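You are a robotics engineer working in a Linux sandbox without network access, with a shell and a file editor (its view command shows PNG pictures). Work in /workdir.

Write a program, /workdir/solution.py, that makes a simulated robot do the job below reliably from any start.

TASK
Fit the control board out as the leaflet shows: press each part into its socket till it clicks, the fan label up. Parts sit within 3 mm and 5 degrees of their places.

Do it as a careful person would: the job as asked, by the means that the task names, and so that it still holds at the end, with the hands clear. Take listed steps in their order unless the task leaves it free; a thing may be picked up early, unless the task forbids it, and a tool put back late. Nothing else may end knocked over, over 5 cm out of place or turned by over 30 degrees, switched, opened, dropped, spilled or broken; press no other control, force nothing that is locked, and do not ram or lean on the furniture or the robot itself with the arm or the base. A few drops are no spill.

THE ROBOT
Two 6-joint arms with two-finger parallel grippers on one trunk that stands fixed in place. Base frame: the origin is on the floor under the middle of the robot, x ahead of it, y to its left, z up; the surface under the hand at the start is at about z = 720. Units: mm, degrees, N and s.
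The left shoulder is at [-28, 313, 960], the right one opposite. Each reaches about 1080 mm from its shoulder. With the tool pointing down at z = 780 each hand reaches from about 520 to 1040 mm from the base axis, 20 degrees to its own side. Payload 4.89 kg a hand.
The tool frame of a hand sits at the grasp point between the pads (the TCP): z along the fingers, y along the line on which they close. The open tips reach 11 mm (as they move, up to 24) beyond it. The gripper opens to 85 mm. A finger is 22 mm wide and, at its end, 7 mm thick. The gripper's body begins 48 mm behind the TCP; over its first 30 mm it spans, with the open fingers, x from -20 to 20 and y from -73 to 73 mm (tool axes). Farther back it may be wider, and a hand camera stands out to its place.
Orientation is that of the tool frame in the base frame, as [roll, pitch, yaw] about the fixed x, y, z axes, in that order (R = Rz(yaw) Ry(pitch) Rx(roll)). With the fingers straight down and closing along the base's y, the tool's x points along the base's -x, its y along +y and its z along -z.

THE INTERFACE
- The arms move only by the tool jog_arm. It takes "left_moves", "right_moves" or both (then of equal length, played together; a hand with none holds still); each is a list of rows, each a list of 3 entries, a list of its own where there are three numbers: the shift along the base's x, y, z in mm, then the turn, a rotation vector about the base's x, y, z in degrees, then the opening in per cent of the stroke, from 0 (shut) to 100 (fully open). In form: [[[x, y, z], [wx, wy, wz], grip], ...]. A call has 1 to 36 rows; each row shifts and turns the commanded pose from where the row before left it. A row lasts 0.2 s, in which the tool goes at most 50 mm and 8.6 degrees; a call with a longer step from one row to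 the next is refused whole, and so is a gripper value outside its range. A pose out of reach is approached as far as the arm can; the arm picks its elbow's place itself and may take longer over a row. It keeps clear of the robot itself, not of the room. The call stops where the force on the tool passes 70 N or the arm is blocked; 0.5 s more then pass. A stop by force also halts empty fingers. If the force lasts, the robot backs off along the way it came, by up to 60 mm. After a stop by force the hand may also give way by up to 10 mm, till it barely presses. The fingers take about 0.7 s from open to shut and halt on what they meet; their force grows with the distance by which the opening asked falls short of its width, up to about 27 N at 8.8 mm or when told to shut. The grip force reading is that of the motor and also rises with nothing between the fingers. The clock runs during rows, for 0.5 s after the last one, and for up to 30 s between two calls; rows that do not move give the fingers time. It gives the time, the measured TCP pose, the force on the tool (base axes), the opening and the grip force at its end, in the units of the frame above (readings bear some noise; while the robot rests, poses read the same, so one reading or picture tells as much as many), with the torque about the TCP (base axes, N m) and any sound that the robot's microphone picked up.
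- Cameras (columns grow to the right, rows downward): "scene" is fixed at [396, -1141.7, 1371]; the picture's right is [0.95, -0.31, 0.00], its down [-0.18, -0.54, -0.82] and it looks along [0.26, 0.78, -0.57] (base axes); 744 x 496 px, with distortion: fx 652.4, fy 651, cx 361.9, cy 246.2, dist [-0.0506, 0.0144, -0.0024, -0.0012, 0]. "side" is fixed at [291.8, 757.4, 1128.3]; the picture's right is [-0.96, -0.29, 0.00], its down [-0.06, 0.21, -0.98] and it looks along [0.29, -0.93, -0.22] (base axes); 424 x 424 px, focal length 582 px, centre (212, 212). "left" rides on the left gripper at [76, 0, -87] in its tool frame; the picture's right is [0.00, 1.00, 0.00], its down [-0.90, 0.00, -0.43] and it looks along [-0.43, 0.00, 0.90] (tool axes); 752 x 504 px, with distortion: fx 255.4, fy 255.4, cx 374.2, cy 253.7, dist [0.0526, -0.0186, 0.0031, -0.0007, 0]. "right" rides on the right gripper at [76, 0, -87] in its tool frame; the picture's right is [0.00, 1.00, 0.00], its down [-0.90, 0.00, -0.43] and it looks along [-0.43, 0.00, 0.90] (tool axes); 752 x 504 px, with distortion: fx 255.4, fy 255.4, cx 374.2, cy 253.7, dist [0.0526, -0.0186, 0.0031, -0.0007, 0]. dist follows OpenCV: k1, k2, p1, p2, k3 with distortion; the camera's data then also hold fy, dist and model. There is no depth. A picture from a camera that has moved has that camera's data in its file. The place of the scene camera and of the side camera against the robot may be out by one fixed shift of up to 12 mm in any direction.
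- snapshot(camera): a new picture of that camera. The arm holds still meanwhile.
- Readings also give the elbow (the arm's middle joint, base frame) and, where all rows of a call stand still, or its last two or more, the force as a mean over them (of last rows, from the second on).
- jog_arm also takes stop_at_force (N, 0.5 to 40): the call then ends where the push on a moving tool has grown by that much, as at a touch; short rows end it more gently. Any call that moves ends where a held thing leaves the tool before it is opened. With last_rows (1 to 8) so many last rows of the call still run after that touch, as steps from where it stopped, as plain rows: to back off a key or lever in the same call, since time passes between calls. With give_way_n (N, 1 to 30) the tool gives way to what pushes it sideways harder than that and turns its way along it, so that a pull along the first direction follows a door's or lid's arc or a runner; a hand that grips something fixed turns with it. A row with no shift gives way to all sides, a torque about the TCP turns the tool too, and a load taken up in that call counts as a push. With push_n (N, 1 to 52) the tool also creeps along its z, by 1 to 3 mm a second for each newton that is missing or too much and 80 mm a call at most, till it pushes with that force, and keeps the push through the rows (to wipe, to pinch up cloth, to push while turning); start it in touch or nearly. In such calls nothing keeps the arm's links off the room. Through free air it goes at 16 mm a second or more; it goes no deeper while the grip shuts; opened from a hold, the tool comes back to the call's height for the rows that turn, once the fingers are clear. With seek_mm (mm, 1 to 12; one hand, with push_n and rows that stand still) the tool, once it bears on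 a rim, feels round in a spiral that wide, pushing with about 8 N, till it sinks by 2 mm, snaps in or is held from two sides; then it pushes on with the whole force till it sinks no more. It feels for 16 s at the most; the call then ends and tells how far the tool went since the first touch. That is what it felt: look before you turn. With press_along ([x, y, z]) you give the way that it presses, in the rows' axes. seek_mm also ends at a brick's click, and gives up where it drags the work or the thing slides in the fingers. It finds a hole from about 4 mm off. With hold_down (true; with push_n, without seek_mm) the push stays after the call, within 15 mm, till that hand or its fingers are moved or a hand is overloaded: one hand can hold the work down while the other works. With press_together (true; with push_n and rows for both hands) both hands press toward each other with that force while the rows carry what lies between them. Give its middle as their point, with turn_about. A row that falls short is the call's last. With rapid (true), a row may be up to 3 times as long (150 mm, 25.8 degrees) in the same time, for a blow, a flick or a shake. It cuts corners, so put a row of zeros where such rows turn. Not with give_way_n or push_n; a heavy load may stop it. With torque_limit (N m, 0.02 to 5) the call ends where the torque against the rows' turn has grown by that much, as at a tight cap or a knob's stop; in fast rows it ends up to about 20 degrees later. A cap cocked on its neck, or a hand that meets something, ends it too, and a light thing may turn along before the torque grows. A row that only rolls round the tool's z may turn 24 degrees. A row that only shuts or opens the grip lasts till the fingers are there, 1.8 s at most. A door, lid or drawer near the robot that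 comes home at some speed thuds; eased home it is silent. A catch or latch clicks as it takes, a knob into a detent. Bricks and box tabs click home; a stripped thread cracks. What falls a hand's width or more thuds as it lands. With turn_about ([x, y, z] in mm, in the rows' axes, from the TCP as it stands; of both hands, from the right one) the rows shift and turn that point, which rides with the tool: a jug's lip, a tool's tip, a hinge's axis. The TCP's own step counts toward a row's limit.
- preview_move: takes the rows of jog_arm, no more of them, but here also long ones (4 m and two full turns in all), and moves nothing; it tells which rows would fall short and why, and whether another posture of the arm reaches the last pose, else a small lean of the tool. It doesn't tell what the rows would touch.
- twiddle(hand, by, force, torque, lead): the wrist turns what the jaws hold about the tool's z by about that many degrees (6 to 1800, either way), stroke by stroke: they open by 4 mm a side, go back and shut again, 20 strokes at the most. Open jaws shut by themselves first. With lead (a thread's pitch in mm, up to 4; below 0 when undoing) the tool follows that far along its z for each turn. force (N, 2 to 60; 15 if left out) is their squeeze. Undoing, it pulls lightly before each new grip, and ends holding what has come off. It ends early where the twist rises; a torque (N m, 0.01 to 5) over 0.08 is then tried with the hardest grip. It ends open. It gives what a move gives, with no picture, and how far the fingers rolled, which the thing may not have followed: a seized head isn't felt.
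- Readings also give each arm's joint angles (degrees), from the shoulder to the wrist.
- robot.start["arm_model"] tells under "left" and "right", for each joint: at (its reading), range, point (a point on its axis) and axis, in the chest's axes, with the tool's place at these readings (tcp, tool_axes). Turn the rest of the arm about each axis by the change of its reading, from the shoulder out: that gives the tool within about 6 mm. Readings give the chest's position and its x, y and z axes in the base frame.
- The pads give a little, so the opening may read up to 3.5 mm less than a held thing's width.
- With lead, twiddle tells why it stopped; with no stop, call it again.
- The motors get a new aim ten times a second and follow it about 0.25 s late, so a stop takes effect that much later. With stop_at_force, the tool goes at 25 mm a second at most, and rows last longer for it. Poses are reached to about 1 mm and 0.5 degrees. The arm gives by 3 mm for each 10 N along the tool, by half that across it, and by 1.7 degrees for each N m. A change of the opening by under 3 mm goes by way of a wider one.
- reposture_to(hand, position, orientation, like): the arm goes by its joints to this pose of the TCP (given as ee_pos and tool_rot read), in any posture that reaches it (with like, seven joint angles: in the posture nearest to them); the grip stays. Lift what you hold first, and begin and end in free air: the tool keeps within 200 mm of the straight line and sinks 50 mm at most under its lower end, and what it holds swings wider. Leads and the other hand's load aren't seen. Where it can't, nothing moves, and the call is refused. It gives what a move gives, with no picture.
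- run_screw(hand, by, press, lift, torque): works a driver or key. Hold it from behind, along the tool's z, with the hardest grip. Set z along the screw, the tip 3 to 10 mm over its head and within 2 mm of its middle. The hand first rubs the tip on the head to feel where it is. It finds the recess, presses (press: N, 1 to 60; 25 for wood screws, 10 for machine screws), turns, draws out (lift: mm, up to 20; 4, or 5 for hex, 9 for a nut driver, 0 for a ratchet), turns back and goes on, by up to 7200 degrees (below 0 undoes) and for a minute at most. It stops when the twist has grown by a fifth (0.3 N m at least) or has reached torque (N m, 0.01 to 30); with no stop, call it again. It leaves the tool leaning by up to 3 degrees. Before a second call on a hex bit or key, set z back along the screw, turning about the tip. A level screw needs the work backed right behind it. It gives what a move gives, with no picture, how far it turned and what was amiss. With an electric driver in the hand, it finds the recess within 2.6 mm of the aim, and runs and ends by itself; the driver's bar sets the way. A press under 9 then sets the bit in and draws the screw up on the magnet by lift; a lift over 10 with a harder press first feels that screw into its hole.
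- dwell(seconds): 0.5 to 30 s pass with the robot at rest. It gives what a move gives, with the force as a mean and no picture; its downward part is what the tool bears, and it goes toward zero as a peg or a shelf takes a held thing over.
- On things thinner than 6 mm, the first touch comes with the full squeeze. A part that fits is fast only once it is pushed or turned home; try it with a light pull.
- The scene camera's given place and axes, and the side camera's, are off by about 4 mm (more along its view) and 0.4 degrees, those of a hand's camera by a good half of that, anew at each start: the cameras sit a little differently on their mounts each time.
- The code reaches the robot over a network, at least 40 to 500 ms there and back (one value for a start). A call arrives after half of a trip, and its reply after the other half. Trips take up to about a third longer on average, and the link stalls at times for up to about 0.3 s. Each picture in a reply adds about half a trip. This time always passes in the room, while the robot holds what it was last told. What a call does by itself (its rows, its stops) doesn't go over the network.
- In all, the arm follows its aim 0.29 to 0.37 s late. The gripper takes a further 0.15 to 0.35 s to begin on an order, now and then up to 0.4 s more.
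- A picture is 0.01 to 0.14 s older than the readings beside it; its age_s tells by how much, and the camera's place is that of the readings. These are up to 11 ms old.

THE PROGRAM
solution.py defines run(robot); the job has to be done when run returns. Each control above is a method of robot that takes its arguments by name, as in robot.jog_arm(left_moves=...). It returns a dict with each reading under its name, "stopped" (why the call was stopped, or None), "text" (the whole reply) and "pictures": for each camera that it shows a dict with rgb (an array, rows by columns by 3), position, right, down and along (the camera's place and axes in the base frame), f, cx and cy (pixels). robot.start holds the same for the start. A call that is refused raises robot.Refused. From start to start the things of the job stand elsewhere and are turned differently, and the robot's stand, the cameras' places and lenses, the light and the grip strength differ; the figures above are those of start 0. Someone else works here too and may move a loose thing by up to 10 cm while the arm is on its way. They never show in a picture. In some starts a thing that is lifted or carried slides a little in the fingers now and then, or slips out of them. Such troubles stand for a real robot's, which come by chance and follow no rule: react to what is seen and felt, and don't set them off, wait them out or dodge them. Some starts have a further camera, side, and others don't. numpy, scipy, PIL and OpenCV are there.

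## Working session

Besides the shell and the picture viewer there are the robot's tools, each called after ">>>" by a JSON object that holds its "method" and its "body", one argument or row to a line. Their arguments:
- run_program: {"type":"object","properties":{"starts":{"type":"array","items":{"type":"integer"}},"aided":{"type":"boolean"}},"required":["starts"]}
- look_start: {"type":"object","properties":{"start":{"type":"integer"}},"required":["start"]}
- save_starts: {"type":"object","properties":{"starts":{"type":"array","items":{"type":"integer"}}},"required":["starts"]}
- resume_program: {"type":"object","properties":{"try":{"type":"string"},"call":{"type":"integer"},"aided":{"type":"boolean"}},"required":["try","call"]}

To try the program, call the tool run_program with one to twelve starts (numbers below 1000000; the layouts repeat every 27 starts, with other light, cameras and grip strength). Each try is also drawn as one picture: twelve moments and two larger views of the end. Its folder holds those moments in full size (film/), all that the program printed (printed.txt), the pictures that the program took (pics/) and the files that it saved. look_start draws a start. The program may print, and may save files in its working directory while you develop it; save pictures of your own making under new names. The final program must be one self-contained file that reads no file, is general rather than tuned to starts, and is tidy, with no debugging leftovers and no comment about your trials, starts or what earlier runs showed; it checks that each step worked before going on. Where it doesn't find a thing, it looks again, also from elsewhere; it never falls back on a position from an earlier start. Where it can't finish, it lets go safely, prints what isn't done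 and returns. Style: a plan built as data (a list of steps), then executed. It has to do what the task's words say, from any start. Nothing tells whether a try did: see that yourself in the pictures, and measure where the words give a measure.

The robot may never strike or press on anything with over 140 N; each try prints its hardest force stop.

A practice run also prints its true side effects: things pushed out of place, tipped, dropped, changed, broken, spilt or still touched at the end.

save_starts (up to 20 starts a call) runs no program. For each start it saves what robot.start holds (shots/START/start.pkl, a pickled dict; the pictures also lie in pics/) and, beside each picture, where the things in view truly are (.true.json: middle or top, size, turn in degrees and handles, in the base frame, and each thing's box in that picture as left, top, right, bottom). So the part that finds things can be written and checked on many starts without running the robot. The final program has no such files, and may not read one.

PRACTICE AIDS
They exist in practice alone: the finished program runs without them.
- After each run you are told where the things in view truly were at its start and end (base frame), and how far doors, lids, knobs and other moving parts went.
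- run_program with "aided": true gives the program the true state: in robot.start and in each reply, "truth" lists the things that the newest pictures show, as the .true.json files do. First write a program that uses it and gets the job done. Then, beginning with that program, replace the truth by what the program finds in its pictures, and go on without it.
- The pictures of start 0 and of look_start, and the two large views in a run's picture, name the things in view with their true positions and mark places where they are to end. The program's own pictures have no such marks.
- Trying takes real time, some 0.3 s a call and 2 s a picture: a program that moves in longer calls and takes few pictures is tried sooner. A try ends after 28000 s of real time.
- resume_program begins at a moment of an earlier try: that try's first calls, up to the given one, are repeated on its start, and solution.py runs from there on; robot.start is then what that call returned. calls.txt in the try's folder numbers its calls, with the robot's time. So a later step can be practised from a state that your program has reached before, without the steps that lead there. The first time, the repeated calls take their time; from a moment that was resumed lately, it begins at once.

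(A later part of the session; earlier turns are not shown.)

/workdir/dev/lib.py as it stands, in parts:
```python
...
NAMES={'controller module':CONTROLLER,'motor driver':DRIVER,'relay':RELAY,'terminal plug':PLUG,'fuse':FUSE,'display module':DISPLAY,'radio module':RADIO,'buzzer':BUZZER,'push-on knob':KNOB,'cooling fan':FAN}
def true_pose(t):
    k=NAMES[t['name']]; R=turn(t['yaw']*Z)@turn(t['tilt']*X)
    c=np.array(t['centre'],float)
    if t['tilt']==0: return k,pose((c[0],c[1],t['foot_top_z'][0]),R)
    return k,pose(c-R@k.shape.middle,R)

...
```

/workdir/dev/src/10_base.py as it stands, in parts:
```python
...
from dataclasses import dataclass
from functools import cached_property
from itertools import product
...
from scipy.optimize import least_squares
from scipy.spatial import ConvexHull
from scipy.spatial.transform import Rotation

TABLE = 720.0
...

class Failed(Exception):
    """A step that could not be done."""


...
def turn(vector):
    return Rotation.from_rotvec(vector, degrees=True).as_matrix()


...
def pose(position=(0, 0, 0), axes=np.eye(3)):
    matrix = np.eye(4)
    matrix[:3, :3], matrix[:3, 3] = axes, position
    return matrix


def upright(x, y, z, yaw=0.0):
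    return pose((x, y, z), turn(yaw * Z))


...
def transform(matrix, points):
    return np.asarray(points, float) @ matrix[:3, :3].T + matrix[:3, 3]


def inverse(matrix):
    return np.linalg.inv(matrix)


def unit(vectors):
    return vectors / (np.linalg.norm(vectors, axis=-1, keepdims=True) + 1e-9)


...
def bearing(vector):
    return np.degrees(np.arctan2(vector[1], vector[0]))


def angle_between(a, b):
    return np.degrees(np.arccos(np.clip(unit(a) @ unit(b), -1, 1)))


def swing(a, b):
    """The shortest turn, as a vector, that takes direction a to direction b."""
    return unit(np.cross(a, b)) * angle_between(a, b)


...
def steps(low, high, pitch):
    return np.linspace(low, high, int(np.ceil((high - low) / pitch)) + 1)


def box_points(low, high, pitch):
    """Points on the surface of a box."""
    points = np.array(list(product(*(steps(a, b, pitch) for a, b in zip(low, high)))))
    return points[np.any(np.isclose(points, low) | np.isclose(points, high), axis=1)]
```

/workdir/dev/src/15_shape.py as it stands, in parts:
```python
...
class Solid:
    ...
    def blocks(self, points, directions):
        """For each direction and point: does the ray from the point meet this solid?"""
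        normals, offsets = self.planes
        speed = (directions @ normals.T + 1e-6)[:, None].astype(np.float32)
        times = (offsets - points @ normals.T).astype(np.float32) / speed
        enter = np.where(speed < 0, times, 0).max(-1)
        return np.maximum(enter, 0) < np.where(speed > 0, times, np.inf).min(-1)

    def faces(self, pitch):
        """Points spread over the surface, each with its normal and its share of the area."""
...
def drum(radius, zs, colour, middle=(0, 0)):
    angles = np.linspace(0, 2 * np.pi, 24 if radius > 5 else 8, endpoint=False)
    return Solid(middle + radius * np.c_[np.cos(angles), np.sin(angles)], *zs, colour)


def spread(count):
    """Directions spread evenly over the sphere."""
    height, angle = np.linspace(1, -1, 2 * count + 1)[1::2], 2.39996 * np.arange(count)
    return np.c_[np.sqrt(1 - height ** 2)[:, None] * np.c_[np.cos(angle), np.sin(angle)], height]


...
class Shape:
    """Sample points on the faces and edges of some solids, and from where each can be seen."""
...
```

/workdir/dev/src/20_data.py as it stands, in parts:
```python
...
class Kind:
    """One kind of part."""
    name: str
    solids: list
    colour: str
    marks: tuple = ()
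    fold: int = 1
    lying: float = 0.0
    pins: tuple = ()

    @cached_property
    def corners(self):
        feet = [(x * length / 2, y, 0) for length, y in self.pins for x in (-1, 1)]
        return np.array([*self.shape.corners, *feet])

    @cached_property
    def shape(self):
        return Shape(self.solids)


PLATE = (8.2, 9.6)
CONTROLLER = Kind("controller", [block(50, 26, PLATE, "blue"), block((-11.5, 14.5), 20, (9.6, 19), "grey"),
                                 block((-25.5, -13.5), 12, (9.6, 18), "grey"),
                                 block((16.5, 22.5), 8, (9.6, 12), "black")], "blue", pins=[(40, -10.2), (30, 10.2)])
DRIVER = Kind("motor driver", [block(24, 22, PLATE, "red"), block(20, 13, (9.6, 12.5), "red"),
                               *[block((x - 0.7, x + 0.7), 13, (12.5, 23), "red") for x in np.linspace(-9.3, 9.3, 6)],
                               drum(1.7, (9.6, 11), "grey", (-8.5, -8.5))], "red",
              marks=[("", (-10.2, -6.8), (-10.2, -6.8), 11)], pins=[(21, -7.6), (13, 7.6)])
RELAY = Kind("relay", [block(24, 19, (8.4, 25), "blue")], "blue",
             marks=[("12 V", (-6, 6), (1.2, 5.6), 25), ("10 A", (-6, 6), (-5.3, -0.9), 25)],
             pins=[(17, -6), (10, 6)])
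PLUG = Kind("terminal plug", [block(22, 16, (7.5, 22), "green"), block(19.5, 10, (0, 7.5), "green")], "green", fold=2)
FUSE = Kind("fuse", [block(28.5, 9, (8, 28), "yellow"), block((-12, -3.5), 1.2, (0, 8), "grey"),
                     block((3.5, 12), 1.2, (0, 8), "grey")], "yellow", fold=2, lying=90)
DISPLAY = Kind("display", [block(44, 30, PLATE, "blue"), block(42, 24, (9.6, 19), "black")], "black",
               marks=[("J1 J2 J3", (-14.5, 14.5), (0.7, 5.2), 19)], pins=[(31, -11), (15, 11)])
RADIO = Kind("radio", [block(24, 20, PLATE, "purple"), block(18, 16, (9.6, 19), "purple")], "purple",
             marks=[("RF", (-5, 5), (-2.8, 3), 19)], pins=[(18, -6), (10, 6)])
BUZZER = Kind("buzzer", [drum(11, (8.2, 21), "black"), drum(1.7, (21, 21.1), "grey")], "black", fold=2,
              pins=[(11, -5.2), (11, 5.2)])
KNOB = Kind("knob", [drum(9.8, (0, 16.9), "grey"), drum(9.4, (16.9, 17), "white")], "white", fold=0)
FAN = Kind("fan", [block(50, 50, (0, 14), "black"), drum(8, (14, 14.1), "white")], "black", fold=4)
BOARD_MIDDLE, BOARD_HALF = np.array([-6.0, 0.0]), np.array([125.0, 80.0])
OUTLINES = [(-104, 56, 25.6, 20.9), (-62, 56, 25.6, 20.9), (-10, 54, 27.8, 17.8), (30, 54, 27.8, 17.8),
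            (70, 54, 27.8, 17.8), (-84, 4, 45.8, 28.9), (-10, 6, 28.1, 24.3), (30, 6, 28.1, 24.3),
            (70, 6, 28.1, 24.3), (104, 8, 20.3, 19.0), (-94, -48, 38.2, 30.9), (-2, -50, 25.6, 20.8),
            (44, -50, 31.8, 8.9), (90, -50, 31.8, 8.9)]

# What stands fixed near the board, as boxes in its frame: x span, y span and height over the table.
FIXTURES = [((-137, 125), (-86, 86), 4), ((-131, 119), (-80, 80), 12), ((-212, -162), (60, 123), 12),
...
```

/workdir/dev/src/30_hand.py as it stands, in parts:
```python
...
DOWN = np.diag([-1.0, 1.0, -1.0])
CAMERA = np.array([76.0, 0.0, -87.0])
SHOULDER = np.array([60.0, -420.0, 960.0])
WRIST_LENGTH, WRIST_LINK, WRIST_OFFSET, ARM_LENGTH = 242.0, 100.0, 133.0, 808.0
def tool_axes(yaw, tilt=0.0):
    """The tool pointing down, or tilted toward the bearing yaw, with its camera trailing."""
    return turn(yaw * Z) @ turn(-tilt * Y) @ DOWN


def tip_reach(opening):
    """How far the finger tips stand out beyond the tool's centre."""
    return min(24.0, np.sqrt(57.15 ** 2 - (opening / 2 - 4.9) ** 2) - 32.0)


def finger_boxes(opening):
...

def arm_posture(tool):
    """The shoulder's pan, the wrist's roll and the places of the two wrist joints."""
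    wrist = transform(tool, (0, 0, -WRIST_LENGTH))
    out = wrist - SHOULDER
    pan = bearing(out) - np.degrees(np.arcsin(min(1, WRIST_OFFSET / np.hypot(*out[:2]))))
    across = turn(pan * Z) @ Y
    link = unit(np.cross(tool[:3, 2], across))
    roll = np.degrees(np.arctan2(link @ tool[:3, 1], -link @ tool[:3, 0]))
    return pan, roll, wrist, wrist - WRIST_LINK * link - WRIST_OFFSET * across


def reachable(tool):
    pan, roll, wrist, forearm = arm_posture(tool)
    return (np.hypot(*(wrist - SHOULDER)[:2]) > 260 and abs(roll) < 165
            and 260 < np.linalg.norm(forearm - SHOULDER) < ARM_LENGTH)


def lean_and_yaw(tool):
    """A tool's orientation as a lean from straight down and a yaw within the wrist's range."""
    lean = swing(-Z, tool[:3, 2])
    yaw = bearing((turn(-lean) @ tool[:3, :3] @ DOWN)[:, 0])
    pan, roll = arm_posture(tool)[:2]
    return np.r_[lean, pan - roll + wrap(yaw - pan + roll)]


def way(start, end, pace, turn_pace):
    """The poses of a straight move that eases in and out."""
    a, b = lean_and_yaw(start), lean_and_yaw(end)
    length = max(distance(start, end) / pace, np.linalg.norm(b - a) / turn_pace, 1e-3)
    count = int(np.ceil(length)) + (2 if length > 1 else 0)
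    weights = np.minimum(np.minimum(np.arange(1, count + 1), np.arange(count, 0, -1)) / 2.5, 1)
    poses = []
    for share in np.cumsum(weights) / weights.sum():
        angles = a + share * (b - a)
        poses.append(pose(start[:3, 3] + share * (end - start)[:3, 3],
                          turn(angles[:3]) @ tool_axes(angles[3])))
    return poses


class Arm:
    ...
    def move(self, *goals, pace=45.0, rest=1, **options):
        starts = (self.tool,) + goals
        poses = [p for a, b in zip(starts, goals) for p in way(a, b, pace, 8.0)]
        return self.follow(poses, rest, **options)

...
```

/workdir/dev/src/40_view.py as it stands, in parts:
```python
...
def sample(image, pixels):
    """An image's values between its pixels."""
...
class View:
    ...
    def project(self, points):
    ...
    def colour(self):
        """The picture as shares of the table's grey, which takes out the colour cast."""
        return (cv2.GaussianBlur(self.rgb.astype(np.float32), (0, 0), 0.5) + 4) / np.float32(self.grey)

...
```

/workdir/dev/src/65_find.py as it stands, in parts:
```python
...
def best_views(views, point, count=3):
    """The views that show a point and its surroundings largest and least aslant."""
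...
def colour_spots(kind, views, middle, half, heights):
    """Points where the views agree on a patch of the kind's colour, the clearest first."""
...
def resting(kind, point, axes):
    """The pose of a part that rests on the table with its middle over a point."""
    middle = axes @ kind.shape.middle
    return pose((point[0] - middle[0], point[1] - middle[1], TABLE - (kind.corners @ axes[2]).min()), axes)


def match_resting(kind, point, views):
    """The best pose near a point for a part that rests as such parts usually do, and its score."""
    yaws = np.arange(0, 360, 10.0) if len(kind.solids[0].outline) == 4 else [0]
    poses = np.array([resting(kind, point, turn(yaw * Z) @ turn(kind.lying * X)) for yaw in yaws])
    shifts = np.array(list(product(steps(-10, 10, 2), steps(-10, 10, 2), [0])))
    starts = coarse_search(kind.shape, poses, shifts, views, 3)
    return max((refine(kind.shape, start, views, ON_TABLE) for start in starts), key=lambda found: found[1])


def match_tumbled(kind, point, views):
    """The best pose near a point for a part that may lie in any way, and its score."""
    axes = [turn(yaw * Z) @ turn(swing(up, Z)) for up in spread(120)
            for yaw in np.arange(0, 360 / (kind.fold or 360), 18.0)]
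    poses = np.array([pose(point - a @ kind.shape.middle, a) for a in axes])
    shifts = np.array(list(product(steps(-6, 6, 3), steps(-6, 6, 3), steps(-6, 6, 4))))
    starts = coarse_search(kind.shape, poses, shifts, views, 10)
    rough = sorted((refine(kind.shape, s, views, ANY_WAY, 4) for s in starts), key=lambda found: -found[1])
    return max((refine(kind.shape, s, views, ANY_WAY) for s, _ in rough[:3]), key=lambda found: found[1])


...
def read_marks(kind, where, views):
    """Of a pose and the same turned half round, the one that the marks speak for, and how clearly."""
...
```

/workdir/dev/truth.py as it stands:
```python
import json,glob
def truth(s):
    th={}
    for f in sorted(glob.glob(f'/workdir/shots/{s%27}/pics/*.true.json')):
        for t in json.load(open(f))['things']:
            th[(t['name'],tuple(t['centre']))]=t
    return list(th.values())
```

```bash
cd /workdir/dev; python3 - <<'E'
s=open('src/20_data.py').read()
a=s.index('# What stands fixed')
s=s[:a]+'''POSTS = [(30 + x, 6 + y) for x, y in product((-20, 20), repeat=2)]
SLOT_TOP, SHAFT_TOP, POST_TOP = 8.0, 19.0, 39.0

# The board with all that stands on it, and the things round it, as boxes in the board's frame.
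BOARD_BOXES = [box((-137, -86, -12), (125, 86, -8)), box((-131, -80, -8), (119, 80, 0)),
               box((-50, -56, 0), (-38, -44, 7)), box((-47, -53, 0), (-41, -47, SHAFT_TOP)),
               *[box((x - 2.5, y - 2.5, 0), (x + 2.5, y + 2.5, POST_TOP)) for x, y in POSTS],
               *[box((x - w / 2, y - d / 2, 0), (x + w / 2, y + d / 2, SLOT_TOP)) for x, y, w, d in OUTLINES]]
LEAFLET_SLOPE = pose((0, 149, -12), turn(-30 * X))
NEIGHBOURS = [box((-212, 60, -12), (-162, 123, 0)), box((-447, -88, -12), (-354, 4, 13)),
              box((-400, -147, -12), (-370, -115, 13)), box((-372, 60, -12), (-346, 95, 8)),
              box((-700, 35, -12), (-402, 150, 120)), box((-700, -220, -12), (-470, 35, 120)),
              box((-218, 0, 0), (207, 200, 320), LEAFLET_SLOPE), box((-820, 0, 0), (-388, 200, 320), LEAFLET_SLOPE)]


@dataclass
class Step:
    """One part to fit: where its foot ends up on the board, and how high the way in begins."""
    socket: str
    kind: Kind
    place: tuple
    entry: float = SLOT_TOP


PLAN = [Step("MCU", CONTROLLER, (-84, 4, 1.5)),
        Step("J1", DRIVER, (-10, 6, 1.5)), Step("J2", DRIVER, (30, 6, 1.5)), Step("J3", DRIVER, (70, 6, 1.5)),
        Step("K1", RELAY, (-104, 56, 1.2)), Step("K2", RELAY, (-62, 56, 1.2)),
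        Step("M1", PLUG, (-10, 54, 0.3)), Step("M2", PLUG, (30, 54, 0.3)), Step("M3", PLUG, (70, 54, 0.3)),
        Step("F1", FUSE, (44, -50, 0.5)), Step("F2", FUSE, (90, -50, 0.5)),
        Step("LCD", DISPLAY, (-94, -48, 1.0)),
        Step("RF", RADIO, (-2, -50, 1.0)),
        Step("BZ", BUZZER, (104, 8, 1.5)),
        Step("the shaft", KNOB, (-44, -50, 7.5), SHAFT_TOP),
        Step("the posts", FAN, (30, 6, 30), POST_TOP)]


'''
s=s.replace('''    pins: tuple = ()

''','''    pins: tuple = ()
    jaws: tuple = (0, 90, 180, 270)

''')
s=s.replace('''        return Shape(self.solids)
''','''        return Shape(self.solids)

    @cached_property
    def grips(self):
        return list(find_grips(self))

    @property
    def round(self):
        return len(self.solids[0].outline) > 4
''')
s=s.replace("pins=[(11, -5.2), (11, 5.2)])","pins=[(11, -5.2), (11, 5.2)], jaws=np.arange(11.25, 360, 22.5))")
s=s.replace('''drum(9.4, (16.9, 17), "white")], "white", fold=0)''','''drum(9.4, (16.9, 17), "white"),
                     drum(3.2, (-0.1, 0), "black")], "white", fold=12, jaws=np.arange(0, 360, 30))''')
open('src/20_data.py','w').write(s)
s=open('src/10_base.py').read()
s+='''def box(low, high, frame=np.eye(4)):
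    """A box between two corners in a frame, as the pose of its middle and its half sizes."""
    return frame @ pose(np.add(low, high) / 2), np.subtract(high, low) / 2


def gaps(points, boxes):
    """How far each point is from the nearest box; below zero inside."""
    frames, halves = map(np.array, zip(*boxes))
    beyond = np.abs((points - frames[:, None, :3, 3]) @ frames[:, :3, :3]) - halves[:, None]
    return (np.linalg.norm(np.maximum(beyond, 0), axis=-1) + np.minimum(beyond.max(-1), 0)).min(0)


'''
s=s.replace('''class Failed(Exception):
    """A step that could not be done."""
''','''class Setback(Exception):
    """Something did not go as planned, and another try may mend it."""


class Failed(Exception):
    """A step that cannot be done."""
''').replace("from functools import cached_property","from functools import cached_property, lru_cache").replace("from scipy.spatial import ConvexHull\n","")
open('src/10_base.py','w').write(s)
s=open('src/30_hand.py').read()
s=s.replace("way(a, b, pace, 8.0)","way(a, b, pace)").replace("def way(start, end, pace, turn_pace):","def way(start, end, pace):").replace("/ turn_pace","/ 7")
s=s.replace("CAMERA = np.array([76.0, 0.0, -87.0])\n","")
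s=s.replace('''def arm_posture''','''@lru_cache(maxsize=None)
def hand_points(opening):
    """Points on the hand in the tool's frame, and the room that each needs round it."""
    pieces = [(*corners, pitch, room) for corners, (pitch, room)
              in zip(finger_boxes(opening), [(5.5, 0), (6, 0), (10, 3)] * 2 + [(13, 5)])]
    pieces += [((62, -17, -125), (98, 17, -83), 12, 5), ((-58, -25, -135), (-30, 25, -82), 14, 5)]
    points = [box_points(low, high, pitch) for low, high, pitch, _ in pieces]
    rooms = [np.full(len(p), piece[3]) for p, piece in zip(points, pieces)]
    column = np.outer(steps(-WRIST_LENGTH, -115, 20), Z)
    return np.concatenate(points + [column]), np.concatenate(rooms + [np.full(len(column), 50)])


def arm_posture''')
s=s.replace('''def lean_and_yaw''','''def height_over_table(tool, opening):
    points, rooms = hand_points(round(opening))
    return (points @ tool[2, :3] - rooms).min() + tool[2, 3] - TABLE


def clearance(tool, opening, boxes):
    """The least gap between the hand or the wrist and the table or the boxes; -1 out of reach."""
    if not reachable(tool):
        return -1.0
    points, rooms = hand_points(round(opening))
    joints = np.linspace(*arm_posture(tool)[2:], 4)
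    points, rooms = np.r_[transform(tool, points), joints], np.r_[rooms, np.full(4, 85)]
    near = [(frame, half) for frame, half in boxes
            if np.linalg.norm(frame[:3, 3] - tool[:3, 3]) < 170 + 1.5 * np.linalg.norm(half)]
    free = np.minimum(gaps(points, near), points[:, 2] - TABLE) if near else points[:, 2] - TABLE
    return (free - rooms).min()


def tilt_of(tool):
    return angle_between(tool[:3, 2], -Z)


def backed(tool, length):
    return tool @ pose(-length * Z)


def lean_and_yaw''')
open('src/30_hand.py','w').write(s)
s=open('src/65_find.py').read()
s=s.replace("yaws = np.arange(0, 360, 10.0) if len(kind.solids[0].outline) == 4 else [0]","yaws = [0] if kind.round else np.arange(0, 360, 10.0)")
a=s.index('    axes = [turn(yaw * Z) @ turn(swing(up, Z))'); b=s.index('    poses = np.array([pose(point - a @')
s=s[:a]+'''    spins = [0] if kind.round else np.arange(0, 360 / kind.fold, 18.0)
    axes = [turn(swing(Z, top)) @ turn(spin * Z) for top, spin in product(spread(120), spins)]
'''+s[b:]
s+='''def pin_yaw(kind, where, views):
    """The pose of a round part turned so that its pins lie on the gold in some low views."""
    pins = np.array([(x, y, z) for length, y in kind.pins for x in np.linspace(-0.5, 0.5, 5) * length
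                     for z in (0.7, 1.5, 2.3, 3.1, 3.9)])
    golds = [np.log(view.colour[..., 0] / view.colour[..., 2]) for view in views]

    def gold_at(yaw):
        turned, total = where @ upright(0, 0, 0, yaw), 0
        for view, gold in zip(views, golds):
            sight = unit(transform(inverse(turned), view.eye) - 2 * Z)
            seen = ~kind.solids[0].blocks(pins, sight[None])[0]
            total += sample(gold, view.project(transform(turned, pins[seen]))).mean()
        return total

    yaws = np.arange(0, 180, 1.0)
    return where @ upright(0, 0, 0, yaws[np.argmax([gold_at(yaw) for yaw in yaws])])


'''
open('src/65_find.py','w').write(s)
E
cat > src/70_grip.py <<'E'
# ------------------------------------------------------------------ ways to hold a part

MAX_TILT = 58.0


@dataclass(eq=False)
class Grip:
    """The tool's pose in a part's frame, the width between the pads, and how poor the hold is."""
    tool: np.ndarray
    width: float
    cost: float = 0.0


def find_grips(kind):
    """All holds in which both pads lie flat on the part."""
    points, normals, areas = map(np.array, zip(*(face for solid in kind.solids for face in solid.faces(1.3))))
    for jaw, pitch in product(kind.jaws, range(0, 360, 15)):
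        across = turn(jaw * Z) @ X
        approach = turn(pitch * across) @ -Z
        axes = np.c_[np.cross(across, approach), across, approach]
        flank = np.abs(normals @ across) > 0.9
        (x, y, z), off_axis = (points[flank] @ axes).T, points[flank] @ np.cross(across, Z)
        for side, depth in product((0, -4, 4), np.arange(z.min() + 4, min(z.max() + 3, z.min() + 40), 1.2)):
            middle = kind.shape.middle @ axes[:, 0] + side
            near = (np.abs(x - middle) < 12) & (z < depth + 1.7)
            under = (np.abs(x - middle) < 11) & (z < depth) & (z > depth - 37)
            if not under.any():
                continue
            low, high = y[near].min(), y[near].max()
            patches = under & (y < low + 0.4), under & (y > high - 0.4)
            area = min(areas[flank][patch].sum() for patch in patches)
            if area > 25:
                centre = axes @ (middle, (low + high) / 2, depth - tip_reach(high - low))
                lever = np.mean([abs(off_axis[patch].mean()) for patch in patches])
                cost = 25 / np.sqrt(min(area, 220)) + 0.2 * lever + 0.1 * abs(side) + 0.2 * abs(low + high)
                yield Grip(pose(centre, axes), high - low, cost)


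def cheapest(options, check):
    """Of (cost, option) pairs, what check makes of the best; it gives (added cost, result) or None."""
    best = None
    for cost, option in sorted(options, key=lambda pair: pair[0]):
        if best and cost >= best[0]:
            break
        found = check(option)
        if found and (not best or cost + found[0] < best[0]):
            best = cost + found[0], found[1]
    return best


def crowding(gap):
    """The cost of working with little room; None where there is too little."""
    return None if gap < 0.8 else 0.6 * max(0.0, 3.5 - gap)


def ways_down(kind, grip):
    """How a held part can be put on the table, as (cost, its axes there).

    It is best stood as it usually rests; else it is laid on a side, its foot away from the robot.
    """
    side = unit(np.cross(grip.tool[:3, 1], Z))
    for up in (Z, side, -side):
        if up is Z and kind.lying:
            continue
        axes = np.eye(3) if up is Z else np.array([np.cross(-Z, up), -Z, up])
        rest = resting(kind, (0, 0), axes)
        tool = rest @ grip.tool
        if tilt_of(tool) < MAX_TILT and height_over_table(tool, grip.width) > 1:
            detour = 0 if up is Z or (kind.lying and abs(up[1]) > 0.9) else 12
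            yield detour + 0.05 * tilt_of(tool) + 0.15 * (transform(rest, kind.shape.middle)[2] - TABLE), axes


E
cat > src/80_bench.py <<'E'
# ------------------------------------------------------------------ what is known of the bench

SURE, LIKELY = 0.55, 0.48
RELEASE = 7.0
HOVER = 55.0


@dataclass(eq=False)
class Part:
    """A part that has been found, and the views that it was found in."""
    kind: Kind
    pose: np.ndarray
    views: list
    read: bool = False
    seated: bool = False

    @property
    def middle(self):
        return transform(self.pose, self.kind.shape.middle)

    @property
    def standing(self):
        return angle_between(self.pose[:3, 2], Z) < 8

    @property
    def boxes(self):
        corners = [solid.corners for solid in self.kind.solids]
        corners += [np.array([(-length / 2, y - 1, 0), (length / 2, y + 1, 8)]) for length, y in self.kind.pins]
        return [box(c.min(0), c.max(0), self.pose) for c in corners]

    def covers(self, point):
        corners = self.kind.corners
        return gaps(point[None], [box(corners.min(0), corners.max(0), self.pose)])[0] < 3


class Bench:
    """The board, the parts found so far, and the choice of grips and places among them."""

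    def __init__(self, board):
        self.board, self.parts = board, []
        self.on_board, self.beside = ([(board @ frame, half) for frame, half in boxes]
                                      for boxes in (BOARD_BOXES, NEIGHBOURS))

    def obstacles(self, without=None):
        return self.on_board + self.beside + [b for part in self.parts if part is not without for b in part.boxes]

    def missing(self, kind):
        return sum(step.kind is kind for step in PLAN) - sum(part.kind is kind for part in self.parts)

    def vacant(self, point):
        return gaps(point[None], self.beside)[0] > 0 and not any(part.covers(point) for part in self.parts)

    def discover(self, kind, views, middle, half, anyhow):
        """Add the missing parts of a kind that the views show; with anyhow, in whatever pose they lie."""
        heights = TABLE + (np.array([7, 16, 25, 34, 43]) if anyhow else np.array([6 if kind.lying else 14]))
        spots = [spot for spot in colour_spots(kind, views, middle, half, heights)
                 if self.vacant(spot) and (anyhow or not self.over_board(spot))]
        found = []
        for spot in spots[:self.missing(kind) + 5]:
            seen_in = best_views(views, spot)
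            matches = [] if self.over_board(spot) else [match_resting(kind, spot, seen_in)]
            if anyhow:
                where, value = match_tumbled(kind, spot, seen_in)
                matches.append((where, value - 0.025))
            where, value = max(matches, key=lambda match: match[1])
            found.append((value, Part(kind, where, seen_in)))
        for value, part in sorted(found, key=lambda pair: -pair[0]):
            if value > (LIKELY if anyhow else SURE) and self.missing(kind) and self.vacant(part.middle):
                part.pose = read_marks(kind, part.pose, part.views)[0]
                self.parts.append(part)

    def over_board(self, point):
        return (np.abs(transform(inverse(self.board), point)[:2] - BOARD_MIDDLE) < BOARD_HALF).all()

    def seat_for(self, step, grip, boxes):
        """The best of the socket's equal seats for a part so held, as (cost, seat), or None."""
        def check(seat):
            tool = seat @ grip.tool
            cost = crowding(min(clearance(t, grip.width + RELEASE, boxes) for t in (tool, backed(tool, 25))))
            return None if cost is None else (cost, seat)

        seats = [self.board @ upright(*step.place, yaw) for yaw in np.arange(0, 360, 360 / step.kind.fold)]
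        return cheapest([(0.003 * abs(arm_posture(seat @ grip.tool)[1]), seat) for seat in seats], check)

    def rest_for(self, part, grip, axes, boxes):
        """A free place within easy reach to put down a part so held, as (cost, pose), or None."""
        def check(rest):
            tool = rest @ grip.tool
            roomy = min(clearance(backed(tool, back), grip.width + 12, boxes) for back in (0, 25, HOVER))
            cost = crowding(roomy)
            return None if cost is None else (cost, rest)

        spots = transform(self.board, list(product(steps(-200, 260, 23), steps(-250, -140, 22), [-8])))
        reach = np.linalg.norm((spots - SHOULDER)[:, :2], axis=1)
        costs = (0.1 * np.maximum(75 - gaps(spots, boxes), 0) + 0.01 * np.abs(reach - 560)
                 + 0.002 * np.linalg.norm(spots - part.middle, axis=1))
        costs[gaps(spots, boxes) < part.kind.shape.radius + 12] = np.inf
        forward = bearing(self.board[:3, 0])
        rests = [(costs[k] + 0.01 * abs(yaw), resting(part.kind, spots[k], turn((forward + yaw) * Z) @ axes))
                 for k in np.argsort(costs)[:5] if np.isfinite(costs[k]) for yaw in range(-180, 180, 30)]
        return cheapest(rests, check)

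    def grip_for(self, part, step, tool_now):
        """How to take a part: the grip, the opening before it, and whether it can go straight in."""
        boxes = self.obstacles(part)

        @lru_cache(maxsize=None)
        def taking(grip):
            tool = part.pose @ grip.tool
            for cost, play in ((0, 13), (0.7, 7)):
                gap = clearance(tool, grip.width + play, boxes)
                if gap > 0.8:
                    gap = min(gap, height_over_table(tool, grip.width),
                              *(clearance(backed(tool, back), grip.width + play, boxes) for back in (12, 28, HOVER)))
                if gap > 2.5 or (gap > 0.8 and (play < 13 or height_over_table(tool, grip.width) < 2.6)):
                    return cost + crowding(gap), grip.width + play
            return None

        def then(onward):
            def check(option):
                first = taking(option[0])
                second = first and onward(*option)
                return second and (first[0] + second[0], (option[0], first[1]))
            return check

        usable = []
        for grip in part.kind.grips:
            tool = part.pose @ grip.tool
            if -tool[2, 2] > np.cos(np.radians(MAX_TILT)) and height_over_table(tool, grip.width) > 0.8:
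                twist = np.degrees(np.arccos(np.clip(tool[:3, 0] @ tool_now[:3, 0], -1, 1)))
                usable.append((grip.cost + 0.05 * tilt_of(tool) + 0.003 * twist, grip))
        direct = [(cost + 0.05 * tilt_of(grip.tool), (grip,)) for cost, grip in usable
                  if tilt_of(grip.tool) < (MAX_TILT if part.kind.lying else 5)]
        best = cheapest(direct, then(lambda grip: self.seat_for(step, grip, boxes)))
        if best:
            return *best[1], True
        by_table = [(cost + more, (grip, axes)) for cost, grip in usable for more, axes in ways_down(part.kind, grip)]
        best = cheapest(by_table, then(lambda grip, axes: self.rest_for(part, grip, axes, boxes)))
        if not best:
            raise Setback(f"no way to take the {part.kind.name} where it lies")
        return *best[1], False


E
cat > e6.py <<'E'
from lib import *
from collections import Counter
BP={0:(783,-396),1:(732,-345),2:(733,-445),3:(733,-345),4:(733,-445),5:(633,-345),6:(583,-596),7:(733,-445),8:(833,-346),9:(683,-445),10:(733,-345),11:(733,-345),12:(733,-396),13:(733,-445),14:(883,-396),15:(733,-345),16:(683,-395),17:(733,-345),18:(683,-445),19:(783,-445),20:(833,-345),21:(783,-395),22:(783,-395),23:(683,-495),24:(733,-345),25:(733,-395),26:(783,-445)}
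t=time.time(); print([(k.name,len(k.grips)) for k in NAMES.values()],time.time()-t)
for s in (map(int,sys.argv[1:]) if sys.argv[1:] else range(27)):
    B=Bench(upright(*BP[s],732,-90)); t0=time.time()
    for t in truth(s):
        k,T=true_pose(t); B.parts.append(Part(k,T,[]))
    now=pose((600,-400,900),tool_axes(0)); out=[]
    for st in PLAN:
        p=[p for p in B.parts if p.kind is st.kind and not p.seated][0]
        for it in range(4):
            try: g,o,d=B.grip_for(p,st,now)
            except Setback as e: out.append(f'{st.socket}:NOWAY{transform(inverse(B.board),p.middle).round()[:2]}'); break
            tl=p.pose@g.tool
            if d:
                if s==0 or o-g.width<10 or st.kind is FUSE: out.append(f'{st.socket}:w{g.width:.0f}+{o-g.width:.0f}t{tilt_of(tl):.0f}'+(f'z{(g.tool@pose((0,0,tip_reach(g.width))))[2,3]:.1f}' if s==0 else ''))
                break
            bx=B.obstacles(p); r=cheapest(list(ways_down(p.kind,g)),lambda ax:B.rest_for(p,g,ax,bx)); p.pose=r[1]; out.append(f'{st.socket}>t{tilt_of(tl):.0f}')
        p.pose=B.board@pose(st.place); p.seated=True
    print(s,round(time.time()-t0),*out)
E
python3 e6.py
```

```text
[('controller', 3196), ('motor driver', 1798), ('relay', 5212), ('terminal plug', 5146), ('fuse', 5848), ('display', 3660), ('radio', 1496), ('buzzer', 10464), ('knob', 9456), ('fan', 7088)] 3.916728973388672
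0 5 MCU:w20+13t0z12.0 J1:w20+13t0z11.2 J2:w20+13t0z11.2 J3:w20+13t0z11.2 K1:w19+13t0z10.8 K2:w19+13t0z10.8 M1:w16+13t0z10.2 M2:w16+13t0z10.2 M3:w16+13t0z11.4 F1:w28+13t45z14.4 F2:w28+13t45z15.3 LCD:w42+13t0z12.0 RF:w16+13t0z12.0 BZ:w22+13t0z8.0 the shaft:w19+13t0z3.9 the posts:w50+13t0z3.4
1 6 J1:NOWAY[-256.  229.] F1>t0 F1>t0 F1>t0 F1>t0 F2>t0 F2:w28+13t45
2 6 F1>t0 F1>t0 F1>t0 F1>t0 F2:w28+13t45
3 6 F1>t8 F1>t0 F1>t0 F1>t0 F2:NOWAY[ 85. 107.]
4 4 F1:w28+13t45 F2:w28+13t45
5 11 F1>t0 F1>t0 F1>t0 F1>t0 F2>t0 F2>t0 F2>t0 F2>t0 BZ>t15
6 9 K2>t30 F1>t0 F1>t0 F1>t0 F1>t0 F2>t0 F2:w28+13t45 the posts>t15
7 5 F1:w28+13t45 F2:NOWAY[-42. 110.]
8 6 K2>t30 M3>t15 F1:w28+13t45 F2:w28+13t45
9 5 F1:w28+13t45 F2>t0 F2:w28+13t45
10 5 F1>t0 F1:w28+13t45 F2>t0 F2:w28+13t45
11 5 J1>t0 F1>t0 F1:w28+13t45 F2:NOWAY[-260.  135.]
12 5 F1:NOWAY[ 82. -94.] F2:NOWAY[-261.  178.]
13 5 F1>t0 F1:w28+13t45 F2:w28+13t45
14 7 K1>t15 M3>t0 F1>t0 F1:w28+13t45 F2>t15 F2>t0 F2>t0 F2>t0 LCD>t15
15 5 F1:w28+13t45 F2:w28+13t45
16 4 F1:w28+13t45 F2:w28+13t45
17 4 F1:w28+13t45 F2:w28+13t45
18 5 F1>t0 F1:w28+13t45 F2>t0 F2:w28+13t45
19 4 F1:w28+13t45 F2>t0 F2:w28+13t45
20 4 F1:NOWAY[-269.  110.] F2:w28+13t45
21 5 J1>t15 F1:w28+13t45 F2>t0 F2:w28+13t45
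22 7 F1>t0 F1>t0 F1>t0 F1>t0 F2>t0 F2:w28+13t45
23 6 F1>t0 F1>t0 F1>t0 F1>t0 F2:w28+13t45
24 5 F1>t0 F1:w28+13t45 F2>t0 F2>t0 F2>t0 F2>t0
25 12 F1>t0 F1:w28+13t45 F2>t0 F2:w28+13t45
26 5 F1>t0 F1>t0 F1>t0 F1>t0 F2:w28+13t45
```

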